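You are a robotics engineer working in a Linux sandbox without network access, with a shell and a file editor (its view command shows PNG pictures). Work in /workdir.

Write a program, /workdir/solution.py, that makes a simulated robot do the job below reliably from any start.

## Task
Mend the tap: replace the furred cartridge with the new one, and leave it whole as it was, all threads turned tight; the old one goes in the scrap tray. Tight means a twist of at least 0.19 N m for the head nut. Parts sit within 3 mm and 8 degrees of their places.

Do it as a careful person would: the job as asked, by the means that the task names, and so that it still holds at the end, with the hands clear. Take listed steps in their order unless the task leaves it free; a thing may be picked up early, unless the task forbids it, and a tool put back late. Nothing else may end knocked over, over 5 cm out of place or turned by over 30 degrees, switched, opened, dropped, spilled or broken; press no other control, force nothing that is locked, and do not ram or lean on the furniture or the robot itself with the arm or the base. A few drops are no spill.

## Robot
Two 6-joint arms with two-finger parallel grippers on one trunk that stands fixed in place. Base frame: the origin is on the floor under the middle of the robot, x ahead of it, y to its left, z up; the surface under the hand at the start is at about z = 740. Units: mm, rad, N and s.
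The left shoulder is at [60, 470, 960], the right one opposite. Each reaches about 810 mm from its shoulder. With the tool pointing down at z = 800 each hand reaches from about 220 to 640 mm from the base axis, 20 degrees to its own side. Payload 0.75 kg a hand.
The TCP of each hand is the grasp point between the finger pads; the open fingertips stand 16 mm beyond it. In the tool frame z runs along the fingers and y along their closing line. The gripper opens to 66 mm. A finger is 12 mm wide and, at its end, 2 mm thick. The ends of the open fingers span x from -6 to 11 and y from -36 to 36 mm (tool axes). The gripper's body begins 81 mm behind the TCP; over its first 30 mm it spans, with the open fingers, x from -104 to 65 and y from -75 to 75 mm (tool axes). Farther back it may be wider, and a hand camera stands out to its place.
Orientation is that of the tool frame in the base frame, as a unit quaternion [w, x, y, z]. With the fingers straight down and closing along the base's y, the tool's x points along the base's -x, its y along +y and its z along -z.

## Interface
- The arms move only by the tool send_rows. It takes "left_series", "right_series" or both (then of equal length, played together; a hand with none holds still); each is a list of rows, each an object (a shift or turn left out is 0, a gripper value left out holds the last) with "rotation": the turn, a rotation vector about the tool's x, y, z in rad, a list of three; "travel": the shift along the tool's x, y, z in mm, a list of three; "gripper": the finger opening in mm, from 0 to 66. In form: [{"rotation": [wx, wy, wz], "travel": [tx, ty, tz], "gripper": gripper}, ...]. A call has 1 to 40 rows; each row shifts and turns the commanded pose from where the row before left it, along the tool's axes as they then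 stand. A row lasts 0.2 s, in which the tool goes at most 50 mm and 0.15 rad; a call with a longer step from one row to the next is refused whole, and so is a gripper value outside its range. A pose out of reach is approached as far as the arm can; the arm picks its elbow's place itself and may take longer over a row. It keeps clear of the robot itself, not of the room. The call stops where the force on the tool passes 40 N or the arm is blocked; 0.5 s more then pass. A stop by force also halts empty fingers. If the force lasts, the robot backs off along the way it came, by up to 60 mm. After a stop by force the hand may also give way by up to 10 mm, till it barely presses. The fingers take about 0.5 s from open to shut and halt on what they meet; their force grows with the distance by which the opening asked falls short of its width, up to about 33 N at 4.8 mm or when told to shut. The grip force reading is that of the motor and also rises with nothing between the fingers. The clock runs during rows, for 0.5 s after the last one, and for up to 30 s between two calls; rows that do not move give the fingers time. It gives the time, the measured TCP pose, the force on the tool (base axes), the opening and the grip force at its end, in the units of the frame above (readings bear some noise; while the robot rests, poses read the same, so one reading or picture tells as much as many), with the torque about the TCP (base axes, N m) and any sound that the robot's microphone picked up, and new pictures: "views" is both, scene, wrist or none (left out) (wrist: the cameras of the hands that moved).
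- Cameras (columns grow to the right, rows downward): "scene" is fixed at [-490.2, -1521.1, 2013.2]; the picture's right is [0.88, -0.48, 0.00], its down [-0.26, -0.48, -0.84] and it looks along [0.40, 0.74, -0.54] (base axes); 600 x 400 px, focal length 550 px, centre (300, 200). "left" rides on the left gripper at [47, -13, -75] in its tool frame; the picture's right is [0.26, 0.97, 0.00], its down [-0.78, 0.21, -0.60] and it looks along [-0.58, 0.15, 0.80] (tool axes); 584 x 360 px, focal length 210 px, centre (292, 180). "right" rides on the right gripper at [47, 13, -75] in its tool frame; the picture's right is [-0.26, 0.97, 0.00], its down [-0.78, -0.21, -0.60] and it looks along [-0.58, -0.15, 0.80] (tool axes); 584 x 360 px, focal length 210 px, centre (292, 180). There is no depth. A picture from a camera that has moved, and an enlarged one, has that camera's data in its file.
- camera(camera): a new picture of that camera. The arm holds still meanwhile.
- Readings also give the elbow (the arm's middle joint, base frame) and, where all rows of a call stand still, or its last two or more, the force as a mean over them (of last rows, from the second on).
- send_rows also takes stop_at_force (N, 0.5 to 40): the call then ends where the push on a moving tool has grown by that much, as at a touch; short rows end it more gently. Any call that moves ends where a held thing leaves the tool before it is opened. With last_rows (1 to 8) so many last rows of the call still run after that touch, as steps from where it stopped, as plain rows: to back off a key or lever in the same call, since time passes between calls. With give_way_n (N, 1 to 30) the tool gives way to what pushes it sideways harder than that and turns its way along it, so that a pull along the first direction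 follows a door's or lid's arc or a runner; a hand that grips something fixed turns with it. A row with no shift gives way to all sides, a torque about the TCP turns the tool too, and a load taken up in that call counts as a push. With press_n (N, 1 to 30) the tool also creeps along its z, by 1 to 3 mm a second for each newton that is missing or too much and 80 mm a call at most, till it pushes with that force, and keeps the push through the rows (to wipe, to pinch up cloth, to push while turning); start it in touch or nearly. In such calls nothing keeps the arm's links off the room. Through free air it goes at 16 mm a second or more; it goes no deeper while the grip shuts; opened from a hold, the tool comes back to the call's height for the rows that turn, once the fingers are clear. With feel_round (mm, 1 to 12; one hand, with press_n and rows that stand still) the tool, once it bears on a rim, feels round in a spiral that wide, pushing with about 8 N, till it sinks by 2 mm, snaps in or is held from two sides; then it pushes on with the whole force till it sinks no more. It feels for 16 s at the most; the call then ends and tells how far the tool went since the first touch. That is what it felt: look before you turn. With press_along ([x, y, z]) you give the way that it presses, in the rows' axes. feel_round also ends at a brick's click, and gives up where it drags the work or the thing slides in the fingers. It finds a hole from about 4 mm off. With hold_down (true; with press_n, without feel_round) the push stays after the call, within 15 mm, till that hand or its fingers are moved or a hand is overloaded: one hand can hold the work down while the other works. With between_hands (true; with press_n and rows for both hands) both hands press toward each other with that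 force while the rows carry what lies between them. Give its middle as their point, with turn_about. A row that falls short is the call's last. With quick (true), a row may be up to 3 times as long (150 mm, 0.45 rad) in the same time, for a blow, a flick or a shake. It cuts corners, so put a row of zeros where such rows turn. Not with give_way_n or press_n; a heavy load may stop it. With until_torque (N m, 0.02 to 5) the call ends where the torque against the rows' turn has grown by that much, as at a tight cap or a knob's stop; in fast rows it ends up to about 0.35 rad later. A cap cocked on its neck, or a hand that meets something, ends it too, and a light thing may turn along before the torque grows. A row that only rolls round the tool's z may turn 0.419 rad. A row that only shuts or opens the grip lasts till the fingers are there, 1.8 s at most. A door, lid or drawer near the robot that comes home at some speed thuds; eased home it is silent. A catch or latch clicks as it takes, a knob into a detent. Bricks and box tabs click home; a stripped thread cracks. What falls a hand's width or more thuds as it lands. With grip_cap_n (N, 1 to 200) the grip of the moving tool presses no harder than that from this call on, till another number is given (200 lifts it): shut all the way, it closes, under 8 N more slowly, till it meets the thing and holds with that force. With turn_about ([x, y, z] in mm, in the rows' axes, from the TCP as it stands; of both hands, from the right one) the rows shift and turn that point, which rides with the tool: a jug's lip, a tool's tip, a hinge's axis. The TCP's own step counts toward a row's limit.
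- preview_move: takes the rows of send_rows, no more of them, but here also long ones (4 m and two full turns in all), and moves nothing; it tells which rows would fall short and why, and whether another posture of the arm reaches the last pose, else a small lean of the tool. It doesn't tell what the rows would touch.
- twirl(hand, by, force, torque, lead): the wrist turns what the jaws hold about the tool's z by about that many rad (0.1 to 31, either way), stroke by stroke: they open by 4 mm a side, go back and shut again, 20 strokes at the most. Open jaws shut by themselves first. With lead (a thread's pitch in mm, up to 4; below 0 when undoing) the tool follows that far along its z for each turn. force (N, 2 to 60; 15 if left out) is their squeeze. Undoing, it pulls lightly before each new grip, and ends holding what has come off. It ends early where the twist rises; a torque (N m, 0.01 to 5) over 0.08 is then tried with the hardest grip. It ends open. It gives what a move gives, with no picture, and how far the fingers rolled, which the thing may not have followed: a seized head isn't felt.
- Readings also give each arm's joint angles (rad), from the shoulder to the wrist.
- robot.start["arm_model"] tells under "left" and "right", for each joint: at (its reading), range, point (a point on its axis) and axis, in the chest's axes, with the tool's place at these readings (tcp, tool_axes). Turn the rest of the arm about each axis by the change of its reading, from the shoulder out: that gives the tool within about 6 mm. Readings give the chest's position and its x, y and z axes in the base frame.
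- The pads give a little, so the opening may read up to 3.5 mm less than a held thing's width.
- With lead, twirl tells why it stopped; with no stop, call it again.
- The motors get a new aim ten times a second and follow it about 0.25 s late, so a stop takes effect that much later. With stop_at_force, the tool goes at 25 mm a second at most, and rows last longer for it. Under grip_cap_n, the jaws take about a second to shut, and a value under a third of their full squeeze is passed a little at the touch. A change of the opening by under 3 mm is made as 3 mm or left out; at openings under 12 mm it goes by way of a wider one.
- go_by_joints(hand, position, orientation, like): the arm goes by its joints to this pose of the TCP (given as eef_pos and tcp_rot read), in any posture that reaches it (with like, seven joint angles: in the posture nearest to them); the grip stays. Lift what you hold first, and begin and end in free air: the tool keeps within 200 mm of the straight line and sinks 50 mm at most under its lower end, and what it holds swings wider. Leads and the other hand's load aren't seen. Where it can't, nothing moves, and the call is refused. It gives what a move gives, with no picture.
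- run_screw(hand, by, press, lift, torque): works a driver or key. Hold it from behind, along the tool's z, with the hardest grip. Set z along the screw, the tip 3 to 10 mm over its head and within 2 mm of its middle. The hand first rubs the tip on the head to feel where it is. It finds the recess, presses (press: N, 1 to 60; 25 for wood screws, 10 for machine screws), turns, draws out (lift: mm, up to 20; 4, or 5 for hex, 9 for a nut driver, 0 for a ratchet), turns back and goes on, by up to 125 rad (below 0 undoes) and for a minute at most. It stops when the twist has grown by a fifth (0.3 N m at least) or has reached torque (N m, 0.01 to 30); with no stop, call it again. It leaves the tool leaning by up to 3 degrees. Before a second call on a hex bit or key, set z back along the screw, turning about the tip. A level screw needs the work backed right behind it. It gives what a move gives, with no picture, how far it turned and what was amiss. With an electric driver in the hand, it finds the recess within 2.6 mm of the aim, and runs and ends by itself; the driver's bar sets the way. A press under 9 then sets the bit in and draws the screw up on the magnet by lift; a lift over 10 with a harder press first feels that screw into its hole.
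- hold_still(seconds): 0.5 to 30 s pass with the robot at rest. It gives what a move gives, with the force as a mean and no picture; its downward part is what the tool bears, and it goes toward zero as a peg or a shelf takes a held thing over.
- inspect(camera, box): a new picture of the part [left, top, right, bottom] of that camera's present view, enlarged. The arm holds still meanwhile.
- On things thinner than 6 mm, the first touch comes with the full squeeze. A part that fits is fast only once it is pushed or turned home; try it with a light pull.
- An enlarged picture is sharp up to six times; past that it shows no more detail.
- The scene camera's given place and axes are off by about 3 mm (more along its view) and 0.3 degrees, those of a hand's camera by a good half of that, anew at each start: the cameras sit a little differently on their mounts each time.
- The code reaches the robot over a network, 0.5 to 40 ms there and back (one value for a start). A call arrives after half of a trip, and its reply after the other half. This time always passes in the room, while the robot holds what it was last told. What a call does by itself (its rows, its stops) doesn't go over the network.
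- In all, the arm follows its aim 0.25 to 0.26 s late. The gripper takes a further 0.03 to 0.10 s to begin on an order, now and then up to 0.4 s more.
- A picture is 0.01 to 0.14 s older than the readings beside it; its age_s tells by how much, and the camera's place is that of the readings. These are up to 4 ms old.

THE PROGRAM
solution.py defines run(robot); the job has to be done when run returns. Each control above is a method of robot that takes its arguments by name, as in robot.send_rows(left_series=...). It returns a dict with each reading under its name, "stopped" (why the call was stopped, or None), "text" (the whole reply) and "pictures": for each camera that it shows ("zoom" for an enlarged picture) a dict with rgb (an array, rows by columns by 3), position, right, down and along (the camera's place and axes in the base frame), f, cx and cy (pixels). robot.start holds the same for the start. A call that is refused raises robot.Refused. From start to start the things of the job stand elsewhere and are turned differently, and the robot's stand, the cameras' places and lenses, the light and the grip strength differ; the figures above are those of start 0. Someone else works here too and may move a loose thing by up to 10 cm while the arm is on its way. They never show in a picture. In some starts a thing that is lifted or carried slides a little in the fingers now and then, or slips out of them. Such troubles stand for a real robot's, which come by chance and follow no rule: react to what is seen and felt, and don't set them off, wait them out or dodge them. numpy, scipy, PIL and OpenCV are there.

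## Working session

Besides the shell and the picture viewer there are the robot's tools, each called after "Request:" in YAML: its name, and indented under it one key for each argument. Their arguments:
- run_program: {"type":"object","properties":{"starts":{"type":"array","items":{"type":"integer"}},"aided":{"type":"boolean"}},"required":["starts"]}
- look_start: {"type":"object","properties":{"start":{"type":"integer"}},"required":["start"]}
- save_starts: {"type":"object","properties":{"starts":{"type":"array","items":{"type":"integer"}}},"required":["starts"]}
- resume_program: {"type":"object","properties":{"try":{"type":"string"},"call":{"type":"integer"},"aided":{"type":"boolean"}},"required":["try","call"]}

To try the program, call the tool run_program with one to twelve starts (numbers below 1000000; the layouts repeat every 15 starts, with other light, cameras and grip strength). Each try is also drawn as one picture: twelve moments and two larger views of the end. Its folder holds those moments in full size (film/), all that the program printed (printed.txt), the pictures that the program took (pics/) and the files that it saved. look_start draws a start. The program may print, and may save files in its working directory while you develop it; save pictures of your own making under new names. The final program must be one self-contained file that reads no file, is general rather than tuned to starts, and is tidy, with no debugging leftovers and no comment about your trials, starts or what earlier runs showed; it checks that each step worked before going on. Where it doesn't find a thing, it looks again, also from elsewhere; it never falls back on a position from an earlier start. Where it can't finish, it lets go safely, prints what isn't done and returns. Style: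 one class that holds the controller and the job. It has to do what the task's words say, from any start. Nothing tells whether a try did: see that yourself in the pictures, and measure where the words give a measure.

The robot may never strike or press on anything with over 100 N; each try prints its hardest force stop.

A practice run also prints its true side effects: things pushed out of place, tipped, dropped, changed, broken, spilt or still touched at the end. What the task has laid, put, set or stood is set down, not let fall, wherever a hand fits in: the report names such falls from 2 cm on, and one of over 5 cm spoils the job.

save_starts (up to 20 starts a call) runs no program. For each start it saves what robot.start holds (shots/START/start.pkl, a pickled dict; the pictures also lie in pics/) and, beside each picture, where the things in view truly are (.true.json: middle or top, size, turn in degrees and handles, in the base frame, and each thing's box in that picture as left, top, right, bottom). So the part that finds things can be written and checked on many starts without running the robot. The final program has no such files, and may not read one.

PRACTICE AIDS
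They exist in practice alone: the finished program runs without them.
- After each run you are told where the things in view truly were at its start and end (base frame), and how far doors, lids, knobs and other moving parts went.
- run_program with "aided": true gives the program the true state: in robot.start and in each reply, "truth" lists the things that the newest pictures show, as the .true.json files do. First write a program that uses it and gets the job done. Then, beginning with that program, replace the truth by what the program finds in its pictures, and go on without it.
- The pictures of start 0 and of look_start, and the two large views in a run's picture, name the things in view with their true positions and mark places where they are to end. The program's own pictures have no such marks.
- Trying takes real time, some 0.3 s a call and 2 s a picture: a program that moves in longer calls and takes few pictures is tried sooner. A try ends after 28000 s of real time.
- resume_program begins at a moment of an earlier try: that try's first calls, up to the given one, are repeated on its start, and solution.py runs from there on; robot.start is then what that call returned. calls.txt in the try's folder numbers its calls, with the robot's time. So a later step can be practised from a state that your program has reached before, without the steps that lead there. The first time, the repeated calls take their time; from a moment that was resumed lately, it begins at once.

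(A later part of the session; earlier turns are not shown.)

```bash
cd /workdir; cat job.py
```

```text
    # ------------------------------------------------------------ handling

    def visit(self, arm, part):
        """Brings the open hand near a part and looks where exactly that is; returns the pose for a grip."""
        self.make_way(arm)
        for _ in range(3):
            place, choice = self.middle(part), self.rank(*self.grips(arm, part))[1]
            if choice is None:
                self.put(part, part.pose, not part.finds)  # what the search has found may be something else
                raise Trouble("the %s hand finds no way to the %s" % (arm.name, part.name))
            self.travel(arm, self.before(part, self.grip_pose(part, *choice)), 15.)
            self.grip(arm, self.opening(part))
            self.locate(arm, part)
            if np.linalg.norm(self.middle(part) - place) < 10:
                return self.grip_pose(part, *choice)
        raise Trouble("the %s does not keep its place" % part.name)

    def feel_ring(self, arm, grip):
        """Feels for the ring's top, so that the fingertips come to the ring and not to what lies under it."""
        top = nudged(grip, UP * 6)
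        self.move(arm, nudged(top, UP * 10), 8., 1.)
        self.grip(arm, 18)
        touch = self.lower(arm, top, step=2.)
        self.relax(arm)
        self.move(arm, nudged(top, UP * (touch + 3)))
        self.grip(arm, 42)
        self.move(arm, nudged(grip, UP * touch), 3.)
        self.settle(arm, nudged(grip, UP * touch), .7, 1.)

    def close_on(self, arm, part):
        self.relax(arm)
        self.grip(arm, 0)
        if not -3 < arm.gap - self.hold_place(part)[1] < 2.2:
            self.put(part, part.pose, False)
            raise Trouble("the fingers have not caught the %s" % part.name)
        local = inverse(self.pose(arm)) @ part.pose
        axis, middle = unit(local[:3, 2] * [1, 0, 1]), apply(local, UP * self.hold_place(part)[0]) * [1, 0, 1]
        arm.hold = SimpleNamespace(part=part, local=stand(middle - axis * self.hold_place(part)[0], axis), gap=arm.gap, slide=0.,
                                   tilt=quarter_turns(axis) * np.pi / 2, taken_at=self.pose(arm)[:3, 3])
        self.put(part, part.pose, False)
        part.finds.clear()

    def rise(self, arm, by, step=6.):
        """Lifts the hand by so much, or as far as the carrying height and the arm's reach allow."""
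        pose = self.pose(arm)
        for way in np.arange(min(by, CARRY_Z - pose[2, 3]), 4, -10.):
            if self.stretch(arm, nudged(pose, UP * way)) < 600 and route(arm, arm.q, nudged(pose, UP * way), step):
                return self.move(arm, nudged(pose, UP * way), step)

    def part_from(self, arm, under):
        """Lifts the ring a little and looks whether the cartridge under it has stayed; if not, puts both back."""
        rest = self.pose(arm)
        self.rise(arm, 25)
        poses = [nudged(under.pose, UP * way) for way in (0, self.pose(arm)[2, 3] - rest[2, 3])]
        guesses = [self.guess(under, pose, (2, 2, .03, .01), doubt) for pose, doubt in zip(poses, (0, .1))]
        found = self.examine(arm, under, guesses)
        if found.rating > SEEN - .2 and found.pose[2, 3] > under.pose[2, 3] + 12:
            self.lower(arm, rest)
            self.let_go(arm, nudged(under.pose, UP * under.ledge))
            raise Trouble("the %s came up with the ring" % under.name)

    def drag_clear(self, arm, part, grip):
        """If the fingers have no room beside a lying part, they are set astride its top and drag it into the open."""
        def room(way):
            return min(self.room(hand[hand[:, 2] < point[2] + 25] + way, posts)[:, :-1].min(), 15)

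        point, width = self.middle(part), part.waist[1]
        posts = self.posts(point)
        hand = apply(grip, np.vstack([hand_points(round(width)), hand_points(round(self.opening(part)))]))
        ways = [rotm(UP * turn) @ grip[:3, 1] * length for turn in (0, .4, -.4, .8, -.8) for length in (50, -50)]
        way = max(ways, key=lambda each: room(each) + room(each / 3))
        if room(0) < min(1.5, room(way) - 5):
            over = nudged(grip, UP * (point[2] + width / 2 - hand[:, 2].min()))
            self.grip(arm, .6 * width)
            self.move(arm, nudged(over, UP * 8), 8., 1.)
            self.lower(arm, over, step=2.)
            for _ in range(5):
                self.shift(arm, aside=way / 5)
            self.put(part, nudged(part.pose, .8 * way), False)
            self.relax(arm)
            self.rise(arm, 30)
            raise Trouble("the %s lay too close to other things" % part.name)

    def take(self, arm, part):
        grip = self.visit(arm, part)
        if not self.stands(part):
            self.drag_clear(arm, part, grip)
        under = next((each for each in (self.old, self.new) if self.rider(each) is part), None)
        threaded = part is self.nut and self.on_tap(part)
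        if part is self.ring and self.stands(part):
            self.feel_ring(arm, grip)
        elif self.clearance(grip) < 6:
            self.move(arm, nudged(grip, UP * 10), 8., .8)
            touch = self.lower(arm, nudged(grip, -UP * self.clearance(grip)), step=2.)
            self.relax(arm)
            self.move(arm, nudged(grip, UP * touch), 3., .8)
        else:
            self.move(arm, grip, 8., .8)
        self.close_on(arm, part)
        self.cap_fast &= part is not self.cap
        if threaded and not self.comes_free(arm, .05):
            self.nut_free = False
            raise Trouble("the nut is still on its thread")
        if under:
            self.part_from(arm, under)
        if is_slanted(grip):
            self.move(arm, self.before(part, grip), 6.)
        else:
            self.rise(arm, 80)
        self.check_hold(arm)

    def owner(self, part):
        return self.left if part is self.old else self.right

    def fetch(self, part):
        """Takes the part upright into the hand that is to place it; one that lies badly is first stood on a free spot."""
        owner = self.owner(part)
        for _ in range(TRIES):
            effort = self.rank(*self.grips(owner, part))[0]
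            helper = self.right if owner is self.left else self.left
            arm = helper if effort > 25 and self.rank(*self.grips(helper, part), effort - 20)[1] else owner
            self.take(arm, part)
            upright = self.stands(part) and arm.lean - .2 < upright_lean(arm.hold.local[:3, 2]) < .7
            if arm is owner and (upright or part is self.old):
                return arm
            self.set_aside(arm)
        raise Trouble("the %s cannot be taken upright" % part.name)

    def let_go(self, arm, pose=None):
        """Opens the fingers on a part that rests on something, and draws them clear of it."""
        self.relax(arm)
        hold, arm.hold = arm.hold, None
        self.put(hold.part, self.pose(arm) @ hold.local if pose is None else pose)
        self.grip(arm, min(arm.gap + 20, 64))
        self.rise(arm, self.top(hold.part) + 34 - self.pose(arm)[2, 3], 8.)

    def bring(self, arm, spots, hover, taker=None):
        """Carries the held part to so high over the best of the spots; returns that point and the heading."""
        point, heading = self.easiest(*self.placings(arm, spots, hover, taker))
        self.travel(arm, self.holding(arm, point + UP * hover, heading), 15.)
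        return point, heading

    def set_down(self, arm, spots, taker=None, blind=False):
        """Sets the held part down on the best of the spots; blind, it feels for the ground from higher up."""
        part, (point, heading) = arm.hold.part, self.bring(arm, spots, 35., taker)
        blind = blind or not self.check_hold(arm)
        if not blind:
            self.move(arm, self.holding(arm, point + UP * 12, heading), 8., 2.)
        self.lower(arm, self.holding(arm, point - UP * 15 * blind, heading))
        self.let_go(arm, self.at_rest(part, self.pose(arm) @ arm.hold.local))
        part.times_laid = 0 if self.stands(part) else part.times_laid + 1
        self.visit(arm, part)

    def set_aside(self, arm, blind=False):
        """Sets the held part down on a free spot where the hand that is to place it can take it well."""
        owner = self.owner(arm.hold.part)
        self.set_down(arm, self.free_spots([arm, owner]), owner, blind)

    def seat(self, arm, point, mouth, base=None):
        """Lowers the held part from over the height of the mouth till it rests at the point, on the part base."""
        hover = mouth + 10 - point[2]
        heading = self.bring(arm, [(0., point)], hover)[1]
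        self.locate(arm, base) if base else self.sight(arm)
        for ahead, aside in ((0, 0), (0, 0), (2.5, 0), (-2.5, 0), (0, 2), (0, -2), (5, 0), (-5, 0)):
            if not self.check_hold(arm):
                raise Trouble("the %s is not seen in the fingers" % arm.hold.part.name)
            aim = point + rotm(UP * heading) @ [ahead, aside, 0]
            self.move(arm, self.holding(arm, aim + UP * hover, heading), 8., .7)
            short = self.lower(arm, self.holding(arm, aim, heading), step=3.5)
            if short < (6 if arm.hold.part is self.spring else 3.5):
                return
            self.relax(arm)
            self.move(arm, nudged(self.pose(arm), UP * (hover - short)), 6.)
        raise Trouble("the %s does not go into its place" % arm.hold.part.name)

    # ----------------------------------------------------------- the thread

    @staticmethod
    def wound(arm):
        """How far the wrist is turned anticlockwise."""
        return arm.side * arm.q[5]

    def round_nut(self, arm, wound):
        """The tool's pose at the nut with the wrist wound that far: upright, unless the arm would be stretched straight."""
        point, bearing = UP * (self.nut.pose[2, 3] + 24), self.bearing(arm, AXIS)
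        pose = tool_frame(point, bearing, max(self.stretch(arm, tool_frame(point, bearing)) - 597, 0) / 195)
        return nudged(pose, np.r_[0, 0, 0, -wound * pose[:3, 2]])

    def reach_nut(self):
        arm = self.nearer(AXIS)
        self.make_way(arm)
        self.travel(arm, tool_frame(UP * 205, self.bearing(arm, AXIS), arm.lean), 15.)
        self.grip(arm, 62)
        self.locate(arm, self.nut)
        self.move(arm, self.round_nut(arm, 0.), 8.)
        return arm

    def leave_nut(self, arm):
        self.shift(arm, roll=-self.wound(arm))
        self.move(arm, tool_frame(UP * 205, self.bearing(arm, AXIS), arm.lean), 8.)

    def start_stroke(self, arm, wound):
        """Takes the nut with the wrist wound that far."""
        self.shift(arm, roll=wound - self.wound(arm))
        self.settle(arm, self.round_nut(arm, wound), 1.)
        self.relax(arm)
        self.grip(arm, 0)
        if abs(arm.gap - self.nut.grip[1]) > 2.5:
            raise Trouble("the fingers have not caught the nut")

    def end_stroke(self, arm, turned):
        self.put(self.nut, stand(UP * np.clip(self.nut.pose[2, 3] + turned * LEAD, NUT_TIGHT_Z, NUT_FREE_Z), UP))
        self.relax(arm)
        self.grip(arm, 60)

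    def comes_free(self, arm, turn=0.):
        """Tries with a growing pull, and with small undoing turns if asked, whether the gripped nut can be lifted."""
        height = self.pose(arm)[2, 3]
        for _ in range(14):
            pull, twist = arm.lift > -14, turn and arm.twist > -.25
            if self.pose(arm)[2, 3] > height + 6 or not (pull or twist):
                break
            self.shift(arm, 4. * pull, turn * twist)
        return self.pose(arm)[2, 3] > height + 6

    def unscrew(self):
        arm = self.reach_nut()
        self.nut_tight = False
        for stroke in range(9):
            self.start_stroke(arm, -2.)
            if stroke == 0 and self.nut.pose[2, 3] < NUT_FREE_Z - 3:
                self.shift(arm, roll=.7)
            way = 2 - self.wound(arm)
            stopped = self.shift(arm, way * LEAD, roll=way, until_torque=.25)
            self.relax(arm)
            rest = self.pose(arm)
            self.nut_free = bool(stopped or stroke >= 4) and self.comes_free(arm)
            if self.nut_free:
                self.lower(arm, rest, step=2.)
            self.end_stroke(arm, 20. if self.nut_free else self.wound(arm) + 2)
            if self.nut_free:
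                return self.leave_nut(arm)
        raise Trouble("the nut does not come off")

    def tighten(self):
        arm, twist = self.reach_nut(), 0
        self.nut_free = False
        for _ in range(10):
            self.start_stroke(arm, 2.)
            self.shift(arm, -4.)
            if self.shift(arm, -4 * LEAD, roll=-4., until_torque=.25):
                for _ in range(20):
                    self.shift(arm, roll=-.03)
                    twist = max(twist, arm.twist)
                    if twist > .5:
                        break
            self.end_stroke(arm, self.wound(arm) - 2)
            if twist > .4:
                break
        self.leave_nut(arm)
        self.locate(arm, self.nut)
        self.nut_tight = twist > .4 and self.nut.pose[2, 3] < NUT_TIGHT_Z + 4
        if not self.nut_tight:
            self.unscrew()
            self.take_off(self.nut)
            raise Trouble("the nut has not run down its thread")

    # ------------------------------------------------------------- the job

    def take_off(self, part):
        """Takes a part off the tap and stands it aside; the ring goes straight onto the new cartridge."""
        arm = self.fetch(part)
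        if part is self.ring and self.is_at(self.new, HOLDER):
            point = apply(self.new.pose, UP * self.new.ledge)
            self.seat(arm, point, self.top(self.new), self.new)
            self.let_go(arm, stand(point, UP))
            self.visit(arm, part)
        else:
            self.set_aside(arm)

    def scrap(self):
        arm = self.fetch(self.old)
        for _ in range(3):
            point = self.ground(self.tray[:2, 3])
            self.bring(arm, [(0., point)], 90.)
            if not self.locate_tray(arm):
                self.find_tray()
            if np.linalg.norm(self.tray[:2, 3] - point[:2]) < 20:
                self.set_down(arm, [(0., self.ground(self.tray[:2, 3]))])
                return self.find_tray()
        raise Trouble("the tray is not where it was")

    def put_on(self, part):
        arm, point = self.fetch(part), UP * part.home
        if arm.hold.slide > 14:
            raise Trouble("the %s has slid in the fingers" % part.name)
        self.heard, self.spring_felt = "", self.spring_felt and part is self.cap
        self.seat(arm, point, 120. if part is self.new else self.top(self.new))
        if part is self.cap:
            for _ in range(8):
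                if "snap" not in self.heard and arm.lift < 28:
                    self.shift(arm, -3., rest=1)
            self.cap_fast = "snap" in self.heard
        self.let_go(arm, stand(point, UP))
        if part is not self.spring:
            self.visit(arm, part)
        if not self.is_fitted(part):
            raise Trouble("the %s does not sit in its place" % part.name)

    def feel_spring(self):
        """Pinches the stem above the nut, to feel whether the spring stands round it."""
        arm = self.right
        self.make_way(arm)
        grip = self.grip_pose(self.spring, *self.easiest(*self.grips(arm, self.spring)))
        self.travel(arm, self.before(self.new, grip), 15.)
        self.grip(arm, 44)
        self.locate(arm, self.nut)
        self.move(arm, nudged(grip, UP), 8., 1.)
        self.relax(arm)
        self.grip(arm, 0)
        self.spring_felt = abs(arm.gap - self.spring.grip[1]) < 3
        self.grip(arm, 44)
        self.rise(arm, 45)
        if not self.spring_felt:
            self.lose(self.spring)
            raise Trouble("the spring is not on the stem")

    def recover(self):
        """After a trouble, puts down what is held and draws the open hands back."""
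        for arm in self.arms:
            self.relax(arm)
            if arm.hold is None:
                self.grip(arm, min(arm.gap + 20, 66))
                self.rise(arm, 100)
            elif np.linalg.norm(self.pose(arm)[:3, 3] - arm.hold.taken_at) < 7:
                self.let_go(arm)
            else:
                self.rise(arm, 100)
                self.set_aside(arm, blind=True)
        self.upset = False

    def withdraw(self, arm):
        """Takes the hand away from the work; what it still holds is lowered where it is."""
        if arm.hold:
            self.lower(arm, nudged(self.pose(arm), -UP * (self.pose(arm) @ arm.hold.local)[2, 3]))
            self.let_go(arm)
        self.park(arm)

    def steps_left(self):
        """What is still to be done, in its order: a name and an action for each step."""
        missing = [part.name for part in dropwhile(self.is_fitted, [self.new, self.ring, self.nut, self.spring, self.cap])]
        steps = [(self.upset, "free the hands", self.recover),
                 (self.left.lean is None, "find the tap with the left hand", partial(self.calibrate, self.left)),
                 (self.tray is None, "find the tray", self.find_tray),
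                 (self.right.lean is None, "find the tap with the right hand", partial(self.calibrate, self.right))]
        find = {part.name: ("find the " + part.name, partial(self.search, part)) for part in self.parts}
        steps += [(not part.placed and not part.sought, *find[part.name]) for part in self.parts]
        for part in (self.cap, self.nut, self.spring, self.ring):
            rides = part is self.rider(self.nut) or part is self.rider(self.new)
            in_the_way = part.name in missing and self.on_tap(part) and not rides
            steps += [(in_the_way and part is self.nut and not self.nut_free, "unscrew the nut", self.unscrew),
                      (in_the_way, "take the %s off" % part.name, partial(self.take_off, part))]
        scrapped = self.old.placed and self.over_tray(self.middle(self.old))
        steps += [(not self.old.placed, *find[self.old.name]), (not scrapped, "put the old cartridge in the tray", self.scrap)]
        for part in (self.new, self.ring, self.nut, self.spring, self.cap):
            steps += [(not part.placed, *find[part.name]),
                      (part.name in missing, "fit the " + part.name, partial(self.put_on, part)),
                      (part is self.nut and ("nut" in missing or not self.nut_tight), "tighten the nut", self.tighten),
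                      (part is self.spring and ("spring" in missing or not self.spring_felt), "feel the spring", self.feel_spring)]
        return [(name, action) for due, name, action in steps if due]

    def attempt(self, action):
        try:
            action()
            self.setbacks = max(self.setbacks - .5, 0)
        except (Trouble, ValueError) as trouble:  # a fit or a plan that has nothing to go on raises the latter
            print("Trouble: %s." % trouble)
            self.upset, self.setbacks = True, self.setbacks + 1

    def run(self):
        """Does the first of the steps that are left, till there is none or one has been tried too often."""
        tries = Counter()
        while self.steps_left():
            name, action = self.steps_left()[0]
            tries[name] += 1
            if tries[name] > TRIES * (4 if action == self.recover else 1) or any(part.sought > 3 for part in self.parts):
                break
            self.attempt(action)
        for arm in self.arms:
            self.attempt(partial(self.withdraw, arm))
        left = dict(self.steps_left())
        print("Not done: %s." % "; ".join(left) if left else "The tap is mended.")


def run(robot):
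    TapMender(robot).run()
```

```bash
cd /workdir; cat look.py plan.py
```

```text
    # ------------------------------------------------------------- looking

    def enlarge(self, arm, points, margin=6):
        """An enlarged picture of that part of the arm's view which holds the points."""
        whole = self.robot.start["pictures"][arm.name]
        size = np.array(whole["rgb"].shape[1::-1])
        pixels = np.clip(project(whole, true_camera(arm, arm.q), points), 0, size)
        low, high = pixels.min(0) - margin, pixels.max(0) + margin
        box = np.clip(((high - low) / size).max(), 1 / 6, 1) * size
        corner = np.clip((low + high - box) / 2, 0, size - box)
        box = [int(round(v)) for v in (*corner, *(corner + box))]
        return self.call("inspect", camera=arm.name, box=box)["pictures"]["zoom"]

    def whole_view(self, camera):
        return self.call("camera", camera=camera)["pictures"][camera]

    def match(self, arm, picture, outlines, pivot, spread, rounds=1):
        """Fits the outlines, less what the fingers hide of them, to a picture of the arm's camera."""
        camera = true_camera(arm, arm.q)
        tool = inverse(camera) @ self.pose(arm)

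        def in_sight(view):
            eye = view[:3, 3]
            return [(kind, points[seen], normals[seen]) for kind, points, normals in outlines(eye)
                    for seen in [~behind_fingers(points, eye, view @ tool, arm.gap)]]

        return fit(picture, camera, in_sight, pivot, spread, self.chance, rounds)

    def landmarks(self, eye):
        screws = [circle((38 * a, 48 * b, 9.3), 4.25, eye) for a in (1, -1) for b in (1, -1)]
        found = [("plate", *block((0, 0), (49.8, 59.8), 8.1, eye, 1.4)),
                 ("screw", *map(np.vstack, zip(*screws))),
                 ("grey", *block((50, -159.9), (21.9, 49.9), 21.8, eye)),
                 ("hole", *circle((50, -185, 21.8), 12.75, eye))]
        if self.is_at(self.new, HOLDER) and not self.rider(self.new):
            found.append(("brass", *circle((*HOLDER, 50), 15.45, eye)))
        tap = np.array(FIXTURES[:6] + [(0, 0, 21, 0, self.top(part)) for part in self.parts if self.on_tap(part)])
        found = [(kind, points[seen], normals[seen]) for kind, points, normals in found
                 for seen in [~behind_posts(points, eye, tap)]]
        if not any(map(self.on_tap, self.parts)):
            found.append(("bore", *circle(UP * 122, 12.7, eye)))
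        for part in [part for part in (self.cap, self.nut, self.ring, self.old, self.new) if self.is_at(part, AXIS)][:1]:
            found += [line for line in lathe(part.drums, stand(UP * part.pose[2, 3], UP), eye) if line[0] != "any"]
        return found

    def camera_jacobian(self, arm, x):
        camera = true_camera(arm, arm.q, x)
        return camera, np.array([between(camera, true_camera(arm, arm.q, x + 1e-5 * e)) for e in np.eye(27)]).T / 1e-5

    def sight(self, arm, first=False):
        """Improves the arm's calibration by the outlines of the tap and the holder; returns whether it saw them."""
        outlines = self.landmarks(true_camera(arm, arm.q)[:3, 3])
        picture = self.enlarge(arm, np.vstack([line[1] for line in outlines]), 30 if first else 6)
        keep = np.ones(27)
        keep[6:12] = np.exp(-np.abs(arm.q - arm.q_seen).sum() / 1.5)
        arm.x, arm.cov, arm.q_seen = arm.x * keep, arm.cov * np.outer(keep, keep), arm.q.copy()
        arm.cov[6:12, 6:12] += np.diag((1 - keep[6:12] ** 2) * arm.slop ** 2)
        noise = np.diag(np.array([.1, .1, .1, 5e-4, 5e-4, 5e-4]) ** 2)
        prior, jacobian = self.camera_jacobian(arm, arm.x)
        found = self.match(arm, picture, self.landmarks, prior[:3, 3], jacobian @ arm.cov @ jacobian.T + noise, 5 if first else 2)
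        if found.good < 25 or found.whole < (.4 if arm.hold is None else .33):
            return False
        camera, x = inverse(found.motion) @ prior, arm.x
        for _ in range(3):
            at, jacobian = self.camera_jacobian(arm, x)
            spread = jacobian @ arm.cov @ jacobian.T + noise
            gain = arm.cov @ jacobian.T @ np.linalg.inv(spread)
            x = arm.x + gain @ (between(at, camera) + jacobian @ (x - arm.x))
        arm.x, arm.cov = x, arm.cov - gain @ (spread - found.spread) @ gain.T
        return True

    def find_tap(self):
        """The place of the tap's blue plate in the base frame, roughly."""
        low, high, total = np.array([150., -400.]), np.array([750., 400.]), 0
        for picture in self.views:
            score = slab_scores(picture, nudged(camera_frame(picture), -UP * TABLE_Z), blue, (50, 60), 0., 8., low, high)
            total = total + cv2.GaussianBlur(cv2.dilate(np.maximum(score, 0), np.ones((5, 5))), (0, 0), 4)
        return peak(total, low)

    def calibrate(self, arm):
        """Looks at the tap from several sides, to learn where the hand truly is."""
        self.reset(arm, self.find_tap())
        self.make_way(arm)
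        bearing, far = self.bearing(arm, AXIS), np.linalg.norm(arm.x[15:17])
        back, way, seen = max(50, far - 530), arm.x[15:17] / far, 0
        stations = [(0, 240, 0, 0), (0, 260, .5, 0), (0, 250, 1.3, 0), (0, 250, -.6, 0), (60, 230, 0, .35), (0, 240, 0, 0)]
        for more, z, turn, lean in stations:
            turn += self.chance.uniform(-.2, .2) * min(self.setbacks, 2)
            self.move(arm, tool_frame(np.r_[way * (back + more), z], bearing + turn * arm.side, lean), rest=1)
            seen += self.sight(arm, not seen)
        if seen < 4:
            self.views = [self.whole_view(camera) for camera in ("scene", "left", "right")]
            raise Trouble("the %s camera has not found the tap" % arm.name)
        arm.lean = self.lean_for(arm, AXIS)
        self.move(arm, tool_frame(np.r_[way * 25, CARRY_Z], self.bearing(arm, AXIS), arm.lean), rest=1)
        self.sight(arm)

    def look_at(self, arm, place, turn=0.):
        """Aims the hand's camera at a place from high up, with the fingers out of the way."""
        heading = self.bearing(arm, place) + turn
        way = place - 70 * np.array([np.cos(heading), np.sin(heading)]) - arm.x[15:17]
        self.make_way(arm)
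        self.travel(arm, tool_frame(np.r_[arm.x[15:17] + unit(way) * np.clip(np.linalg.norm(way), 300, 525), 250], heading))
        if arm.hold is None:
            self.grip(arm, 66)

    def locate_tray(self, arm):
        """Looks for the red tray; returns whether it is in view."""
        picture, camera = self.whole_view(arm.name), true_camera(arm, arm.q)
        low, high, turns = np.array([-250., 0.]), np.array([200., 420.]), np.arange(24) * np.pi / 24
        scores = np.array([slab_scores(picture, camera, red, TRAY_HALF + 1, turn, 26., low, high) for turn in turns])
        if scores.max() < .25:
            return False
        best = scores.max((1, 2)).argmax()
        self.tray = frame(np.r_[peak(scores[best], low), 0], rotm(UP * turns[best]))
        return True

    def find_tray(self):
        for place, turn in (((0, 180), 0), ((-60, 260), .6), ((-60, 120), -.6), ((40, 280), -.6)):
            self.look_at(self.left, np.array(place, float), turn)
            if self.locate_tray(self.left):
                return
        raise Trouble("the tray is not to be seen")

    def examine(self, arm, part, guesses):
        """Fits the part to a close picture from each guess; returns the best fit, which is bare if it lacks the ring."""
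        def outlines(drums, pose, eye):
            return lathe(drums, pose, eye) + [coil(pose, eye)] * (part is self.spring)

        (height, radius), camera = self.size(part), true_camera(arm, arm.q)
        radius, held = radius + 2 * np.sqrt(guesses[0].spread[:3, :3].max()), bool(arm.hold) and arm.hold.part is part
        box = [(x, y, z) for x in (-radius, radius) for y in (-radius, radius) for z in (-5, height + 10)]
        picture, fits = self.enlarge(arm, np.vstack([apply(guess.pose, box) for guess in guesses])), []
        for bare in [False] + [True] * (self.rider(part) is self.ring):
            for guess in guesses:
                lines = partial(outlines, part.drums if bare else self.drums(part), guess.pose)
                found = self.match(arm, picture, lines, guess.pivot, guess.spread)
                pose, rating = found.motion @ guess.pose, found.whole + found.share
                if part.name in STREAKS and abs(guess.pose[2, 2]) < .65:  # lying, their edges mirror the table
                    low, high, gain = STREAKS[part.name]
                    rating += gain * ramp(streaks(picture, camera, pose, part.drums[0]), low, high) - .15
                rating = rating * ((found.share > .16 or held) and found.surprise < 5) - guess.doubt
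                if part.sought:  # a find counts only if its edges enclose most of the part, and an upright cap by its dot
                    outline = apply(found.motion, np.vstack([line[1] for line in lines(camera[:3, 3])]))
                    rating *= ramp(found.extent / (area(project(picture, camera, outline)) + 1), .4, .72)
                    rating *= .5 if "dot" in found.unseen and guess.pose[2, 2] > .8 else 1
                fits.append(SimpleNamespace(rating=rating, pose=pose, middle=apply(pose, UP * part.waist[0]), bare=bare))
        return max(fits, key=lambda each: each.rating - .1 * each.bare)

    @staticmethod
    def guess(part, pose, spread, doubt=0.):
        """A guess at a part's pose: how far off it may be sideways, in height, in tilt and in turn, and how unlikely it is."""
        return SimpleNamespace(pose=pose, pivot=apply(pose, UP * part.waist[0]), doubt=doubt,
                               spread=np.diag(np.array(spread)[[0, 0, 1, 2, 2, 3]]) ** 2)

    def accept(self, part, found):
        """Notes where a part was found, and whether its rider has left it."""
        upright = found.pose[2, 2] > .8
        if self.rider(part) and (found.bare and upright or part is self.nut and not upright):
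            self.lose(part.carries)
        self.put(part, found.pose)

    def locate(self, arm, part):
        """Looks whether and where exactly a part is."""
        if self.on_tap(part) or self.is_at(part, HOLDER):
            self.sight(arm)
        flat = min(abs(part.pose[2, 2] - level) for level in (1, -1)) < .01
        spread = (6, 1, .02, .01) if flat else (6, 1, .05, .12) if abs(part.pose[2, 2]) < .15 else (6, 3, .12, .12)
        found = self.examine(arm, part, [self.guess(part, part.pose, spread)])
        excuses = bool(arm.hold) + (not self.stands(part)) + min(count_near(part.finds, found.middle, 10), 2)
        if found.rating < SEEN - .11 * excuses:
            self.put(part, part.pose, False)
            raise Trouble("the %s is not where it was" % part.name)
        self.accept(part, found)

    def check_hold(self, arm):
        """Looks how the held part sits in the fingers and whether it has slid down in them; returns whether it saw that."""
        hold, tool, guesses = arm.hold, self.pose(arm), []
        axes, pose = np.kron(np.eye(2), tool[:3, :3]), tool @ hold.local
        for slide, scale, doubt in ((0, 1., 0.), (0, 2.5, .08), (12, 1.5, .08), (24, 1.5, .08)):
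            sway = .015 if hold.part is self.ring else .08 * scale  # the flat ring's tilt hardly shows
            spread = axes @ np.diag([3 * scale, .8, 3 * scale, .015, sway, .01]) ** 2 @ axes.T
            guesses.append(SimpleNamespace(pose=nudged(pose, -UP * slide), pivot=apply(tool, PAD), spread=spread, doubt=doubt))
        found = self.examine(arm, hold.part, guesses)
        if found.rating < SEEN - .12:
            return False
        hold.local = inverse(tool) @ found.pose
        hold.slide += apply(pose, UP * hold.part.waist[0])[2] - found.middle[2]
        return True

    # ----------------------------------------------------------- searching

    def seats(self, part):
        """Feet of the free seats that the part may have fallen into."""
        if part is self.old or part is self.new:
            return [np.r_[place, z] for place, z in ((AXIS, part.home), (HOLDER, 4.))
                    if not self.is_at(self.old, place) and not self.is_at(self.new, place)]
        ledges = [apply(each.pose, UP * each.ledge) for each in self.parts
                  if each.carries is part and each.placed and self.stands(each)]
        return ledges if part is self.ring or part is self.spring else [UP * part.home]

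    def odd_points(self, arm, place):
        """Points round the place at which something is seen that is neither the bench nor known, each with how striking it is."""
        picture, camera = self.whole_view(arm.name), true_camera(arm, arm.q)
        eye, low, height = camera[:3, 3], place - 200, 12.
        colours, inside = top_view(picture, camera, low, place + 200, height, 2.5)
        points = np.dstack([*(np.indices(inside.shape).T * 2.5 + low).T, np.full(inside.shape, height)])
        hidden = behind_fingers(points[::3, ::3].reshape(-1, 3), eye, self.pose(arm), arm.gap).reshape(inside[::3, ::3].shape)
        hidden = cv2.dilate(cv2.resize(hidden.astype(np.uint8), inside.shape[::-1]), np.ones((5, 5)))
        for x, y, radius, bottom, top in self.posts():
            rims = np.vstack([circle((x, y, z), radius + 3, eye)[0] for z in (bottom, top + 3)]) - eye
            corners = (eye[:2] + rims[:, :2] * (height - eye[2]) / rims[:, 2:] - low) / 2.5
            cv2.fillConvexPoly(hidden, cv2.convexHull(corners[:, ::-1].astype(np.int32)), 1)
        x, y = (eye[:2] + (points - eye)[..., :2] * eye[2] / (eye[2] - height)).transpose(2, 0, 1)
        clear = inside & (hidden == 0) & (np.hypot(np.abs(x) - 38, np.abs(y) - 48) > 11) & (x > -232) & (x < 230)
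        bare = np.median(colours[clear & (wood(colours) > .5)], 0)
        paler, yellower = redness(bare) - redness(colours), warmth(colours) - redness(colours) - warmth(bare) + redness(bare)
        odd = np.maximum(ramp(paler, .07, .14), ramp(yellower, .15, .3) * (paler > -.05))
        odd *= clear & ~large_areas((odd > .5) | ~clear)
        odd *= (np.abs(x) > 57) | (np.abs(y) > 67) | (light(colours) > .8 * light(bare)) & (blue(colours) < .5)
        vivid = ramp(np.ptp(colours, axis=-1) / (colours.max(-1) + 1), .5, .65)
        score = blob(odd * np.where(np.abs(y) < 262, 1, .7 * (1 - vivid)))
        tops = np.argwhere((score == cv2.dilate(score, np.ones((21, 21)))) & (score > .1))
        return [(score[i, j], points[i, j]) for i, j in tops]

    def tumbles(self, part, eye, point):
        """Guesses at a part that is seen at the point: standing, lying, leaning, upturned or tipped onto its neck."""
        ways = [(0., 1, (8, 1.5, .02, .01), 0.), (1.52 if part.home == self.new.home else np.pi / 2, 12, (8, 1.5, .05, .18), .05),
                (.7, 6, (8, 4, .25, .25), .25)]
        ways += [(np.pi, 1, (8, 1.5, .02, .01), .1)] * (part is self.cap or part is self.nut)
        ways += [(2.24, 10, (8, 1.5, .08, .22), .1)] * (part is self.nut)
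        guesses = []
        for tilt, count, spread, doubt in ways:
            for turn in np.arange(count) * 2 * np.pi / count:
                axis = rotm(UP * turn) @ [np.sin(tilt), 0, np.cos(tilt)]
                middle = apply(self.resting(part, self.ground(point[:2]), axis), UP * part.waist[0])
                place = eye[:2] + (point - eye)[:2] * (eye[2] - middle[2]) / (eye[2] - point[2])
                guesses.append(self.guess(part, self.resting(part, self.ground(place), axis), spread, doubt))
        return guesses

    def scan(self, part, place, turn, hints, dull):
        """Fits a lost part to its seats, to the hints and to the oddest points round a place; dull ones count less."""
        arm = self.nearer(place)
        self.look_at(arm, place, turn)
        self.sight(arm)
        eye, posts, fits = true_camera(arm, arm.q)[:3, 3], self.posts(), []
        for foot in self.seats(part):
            if np.linalg.norm(foot[:2] - place) < 110:
                found = self.examine(arm, part, [self.guess(part, stand(foot, UP), (1.5, 3, .02, .01)),
                                                 self.guess(part, stand(foot + 10 * UP, UP), (4, 8, .15, .01), .25)])
                fits += [found] * bool(found.pose[2, 3] > foot[2] - (9 if part is self.nut else 3.5))
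        odd = sorted(self.odd_points(arm, place), key=lambda each: -each[0] * .5 ** count_near(dull, each[1], 20))
        for point in (hints + [point for _, point in odd if not count_near(hints, point, 25)])[:4]:
            found = self.examine(arm, part, self.tumbles(part, eye, point))
            in_the_open = self.room(np.linspace(found.middle, eye, 80), posts)[:, :len(posts)].min() > -2
            if in_the_open and found.rating > SEEN - .12:
                fits.append(found)
            else:
                dull.append(point)
        return [found for found in fits if found.rating > SEEN - .12]

    def search(self, part):
        """Looks for a lost part, first round the place where it was last; a doubtful find is looked at from another side."""
        def credit(found):
            agreeing = [other.rating for view in seen if all(each is not found for each in view) for other in view
                        if np.linalg.norm(other.middle - found.middle) < 8 and abs(other.pose[:3, 2] @ found.pose[:3, 2]) > .85]
            return found.rating + .5 * max(agreeing, default=0) - min(.3 * count_near(part.finds, found.middle, 20), .45)

        last, aside = np.clip(self.middle(part)[:2], [-150, -400], [80, 260]), self.chance.uniform(-.4, .4)
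        places = sorted(LOOKOUTS, key=lambda place: np.linalg.norm(place - last))
        views = [(last, turn, []) for turn in (0, .9, -.9)] + [(place, turn, []) for turn in (.4, -.6) for place in places]
        part.sought, seen, dull = part.sought + 1, [], []
        while views:
            place, turn, hints = views.pop(0)
            seen.append(self.scan(part, place, turn + aside, hints, dull))
            fits = sum(seen, [])
            best = max(fits, key=credit, default=None)
            if best and credit(best) > SEEN + (.4 if views else .08):
                part.sought = 0
                part.finds.append(best.middle)
                return self.accept(part, best)
            views[:0] = [(found.middle[:2], turn - np.copysign(.9, turn - .1), [found.middle]) for found in seen[-1]
                         if credit(found) > SEEN and count_near([each.middle for each in fits], found.middle, 25) < 3][:1]
        for other in self.parts:  # an unproven find on the table may be this part
            if other.finds and other.placed and self.top(other) < 50 and not self.over_tray(self.middle(other)):
                self.put(other, other.pose, False)
                other.sought = 1
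        raise Trouble("the %s is not to be seen" % part.name)

    # ------------------------------------------------------------ planning

    @staticmethod
    def bearing(arm, point):
        way = np.asarray(point)[:2] - arm.x[15:17]
        return np.arctan2(way[1], way[0])

    @staticmethod
    def stretch(arm, pose):
        """Distance from the shoulder to the wrist."""
        return np.linalg.norm(apply(pose, [0, 0, -200]) - arm.x[15:18])

    def nearer(self, point):
        return min(self.arms, key=lambda arm: np.linalg.norm(point[:2] - arm.x[15:17]))

    @staticmethod
    def carry_z(arm):
        """The carrying height, which grows where a held part has slid down."""
        return CARRY_Z + (max(arm.hold.slide - 4, 0) if arm.hold else 0)

    def lean_for(self, arm, place):
        """The least lean at which the arm reaches over the place with ease."""
        point = np.r_[place[:2], CARRY_Z]
        return next((lean for lean in np.arange(0, 1.2, .05)
                     if self.stretch(arm, tool_frame(point, self.bearing(arm, point), lean)) < 586), 1.2)

    def hub(self, arm, place):
        """An easy pose at the carrying height over the place."""
        return tool_frame(np.r_[place[:2], self.carry_z(arm)], self.bearing(arm, place), self.lean_for(arm, place))

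    def raised(self, arm, pose):
        """The pose lifted to the carrying height, or the hub if the arm can't keep that attitude up there."""
        high = nudged(pose, UP * max(self.carry_z(arm) - pose[2, 3], 0))
        return self.hub(arm, pose[:2, 3]) if is_slanted(pose) or self.stretch(arm, high) > 594 else high

    def posts(self, but=None):
        """Upright posts that enclose all that stands about, but for the parts at one place."""
        posts = list(FIXTURES)
        for part in self.parts:
            height, radius = self.size(part)
            if part.placed and (but is None or np.linalg.norm((self.middle(part) - but)[:2]) > 8):
                along = np.linspace(10, height - 10, 1 if self.stands(part) else 4)
                posts += [(*point[:2], radius, 0, self.top(part)) for point in apply(part.pose, along[:, None] * UP)]
        if self.tray is not None:
            rim = [np.r_[TRAY_HALF * way, 0] for s in np.linspace(-1, 1, 9) for way in ((s, 1), (s, -1), (1, s), (-1, s))]
            posts += [(x, y, 4, 0, 30) for x, y, _ in apply(self.tray, rim)]
        return np.array(posts, float)

    def room(self, points, posts):
        """How far the points keep from each post, the leaflet, the robot's stand, and the neighbouring work."""
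        x, y, z = points.T[..., None]
        beside = np.hypot(x - posts[:, 0], y - posts[:, 1]) - posts[:, 2]
        leaflet = max([95] + [self.middle(part)[0] + 20 for part in self.parts if part.placed])
        return np.c_[np.maximum(beside, np.maximum(posts[:, 3] - z, z - posts[:, 4])),
                     (leaflet + .55 * z - x) * .85,
                     np.maximum(x - self.right.x[15] - 112, z - 135),
                     np.maximum(y + 300, np.minimum(z - 10, np.maximum(40 - x, z - 110)))]

    def effort(self, arm, poses, opening, posts, bound):
        """What speaks against coming down through these poses: too little room, the reach and a straight wrist."""
        def crowding(tools):
            room = self.room(np.vstack([apply(tool, hand_points(round(opening))) for tool in tools]), posts).min(0)
            return .04 * np.sort(np.maximum(15 - room, 0) ** 2)[-4:].sum()

        if crowding(poses) > bound:
            return np.inf
        path = [solve(arm, self.hub(arm, poses[0][:2, 3]), np.r_[arm.q[0], .5, 1., 0., 1.2, 0.])[0]]
        for goal in [self.raised(arm, poses[0])] + poses:
            more = route(arm, path[-1], goal, 40.)
            if more is None:
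                return np.inf
            path += more
        tools = [true_tool(arm, q)[0] for q in path]
        return (30 * max(.5 - min(q[4] for q in path), 0) + max(max(self.stretch(arm, tool) for tool in tools) - 594, 0)
                + crowding([tool for tool in tools if tool[2, 3] < CARRY_Z - 5]))

    def rank(self, options, effort, bound=300.):
        """Of the options (a cost and a choice), the least sum of cost and effort and its choice; setbacks make it vary."""
        best, least = None, min(cost for cost, _ in options)
        options = [(cost - least + self.chance.random() * min(.4 * self.setbacks, 2), choice) for cost, choice in options]
        for tried, (cost, choice) in enumerate(sorted(options, key=lambda option: option[0])):
            if cost + .01 * tried < bound:
                total = cost + effort(choice, bound - cost)
                bound, best = (total, choice) if total < bound else (bound, best)
        return bound, best

    def easiest(self, options, effort):
        choice = self.rank(options, effort)[1]
        if choice is None:
            raise Trouble("the arm finds no way to get there")
        return choice

    def headings(self, arm, point):
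        """Headings that the wrist can take at the point, each with a cost."""
        return [(abs(turn + .1 * arm.side), self.bearing(arm, point) + turn) for turn in np.arange(-7, 8) * .25]

    def grip_pose(self, part, heading, lean):
        """The tool's pose for a grip on the part, clear of the ground; a flat ring is taken with the fingertips."""
        local = [3.5 + 8 * lean, 0, 16] if part is self.ring and self.stands(part) else PAD
        pose = tool_frame(apply(part.pose, UP * self.hold_place(part)[0]), heading, lean, local)
        return nudged(pose, UP * max(2.5 - self.clearance(pose), 0))

    def clearance(self, tool):
        """The height of the hand's lowest point over the ground under the fingers."""
        return apply(tool, hand_points(0))[:, 2].min() - self.ground(tool[:2, 3])[2]

    def hold_place(self, part):
        return part.grip if self.stands(part) else part.waist

    def opening(self, part):
        return min(self.hold_place(part)[1] + 22, 64)

    def before(self, part, grip):
        """The pose from which the hand looks at the part and goes in for that grip."""
        return nudged(grip, (-grip[:3, 2] if is_slanted(grip) else UP) * (self.top(part) + 34 - grip[2, 3]))

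    def holding(self, arm, point, heading):
        """The tool pose at which the held part rests on the point: upright, or laid if the hand can't lean that far."""
        hold = arm.hold
        lean = np.clip(upright_lean(hold.local[:3, 2]) + hold.tilt, *LEANS)
        axis = tool_frame(point, heading, lean)[:3, :3] @ hold.local[:3, 2]
        return tool_frame(self.resting(hold.part, point, axis)[:3, 3], heading, lean, hold.local[:3, 3])

    def grips(self, arm, part):
        """Options of heading and lean for a grip, and their effort; those cost more from which the part can't be stood up."""
        point, axis = self.middle(part), part.pose[:3, 2]
        usual, posts, options = max(arm.lean, self.lean_for(arm, point)), self.posts(point), []
        along = [(0., np.arctan2(axis[1], axis[0]) + turn) for turn in (0, np.pi)]
        for cost, heading in self.headings(arm, point) if abs(axis[2]) > .96 else along:
            for lean in [usual] if self.is_at(part, AXIS) or self.is_at(part, HOLDER) else [usual, .3, .6, -.3, *LEANS]:
                local = tool_frame(point, heading, lean)[:3, :3].T @ axis
                turns = quarter_turns(local)
                leaning = (lean != usual) + 2 * abs(lean - usual) + 2 * abs(upright_lean(local) + turns * np.pi / 2 - usual)
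                laying = abs(turns) * (part is not self.old) * (12 + 30 * part.times_laid)
                options.append((cost + leaning + laying, (heading, lean)))

        def effort(choice, bound):
            grip = self.grip_pose(part, *choice)
            return self.effort(arm, [self.before(part, grip), grip], self.opening(part), posts, bound)

        return options, effort

    def placings(self, arm, spots, hover, taker=None):
        """Options of point and heading for the held part, and their effort, with that of the arm that is to take it there."""
        hold = arm.hold

        def effort(choice, bound):
            point, heading = choice
            poses = [self.holding(arm, point + UP * height, heading) for height in (hover, 0)]
            total = self.effort(arm, poses, hold.gap + 20, self.posts(point), bound)
            if taker and total < bound:
                self.put(hold.part, self.at_rest(hold.part, poses[1] @ hold.local), False)
                total += self.rank(*self.grips(taker, hold.part), bound - total + 1)[0]
            return total

        return [(cost + more, (point, heading)) for cost, point in spots for more, heading in self.headings(arm, point)], effort

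    def free_spots(self, arms):
        """Clear points of the table, each with a cost that grows where these arms reach it badly."""
        grid = np.array([(x, y) for x in range(-190, 31, 20) for y in range(-255, 236, 20)], float)
        room = np.min([self.room(np.c_[grid, np.full(len(grid), z)], self.posts()).min(1) for z in (20., 70.)], 0)
        return [(.02 * abs(x + 70) + .01 * abs(y + 135) + max(58 - free, 0) + max(140 - np.hypot(x, y), 0)
                 + .3 * max(self.right.x[15] + 215 - x, 0)
                 + sum(20 * max(self.lean_for(arm, (x, y)) - .2, 0) for arm in arms), np.array([x, y, 0.]))
                for (x, y), free in zip(grid, room) if free > 30 and not self.over_tray([x, y, 0])]

    def travel(self, arm, goal, step=25.):
        """Goes to the goal pose by way of a height that clears everything."""
        start = self.pose(arm)
        way = between(start, goal)
        if np.linalg.norm(way[:2]) > 15 or np.linalg.norm(way[3:]) > .6:
            first, last = self.raised(arm, start), self.raised(arm, goal)
            if start[2, 3] < self.carry_z(arm) - 8:
                self.move(arm, first, 20.)
            if route(arm, arm.q, last, 40.) is None or np.linalg.norm(between(first, last)[3:]) > 2:
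                self.move(arm, self.hub(arm, start[:2, 3]))
                self.move(arm, self.hub(arm, goal[:2, 3]))
            if goal[2, 3] < self.carry_z(arm) - 8:
                self.move(arm, last, 20.)
        self.move(arm, goal, step)

    def park(self, arm):
        rest = np.r_[arm.x[15:17] + [200, -150 * arm.side], 300]
        if np.linalg.norm(self.pose(arm)[:3, 3] - rest) > 30:
            self.travel(arm, tool_frame(rest, -.5 * arm.side))

    def make_way(self, arm):
        """Takes the other arm out of this one's way."""
        self.park(self.left if arm is self.right else self.right)
```

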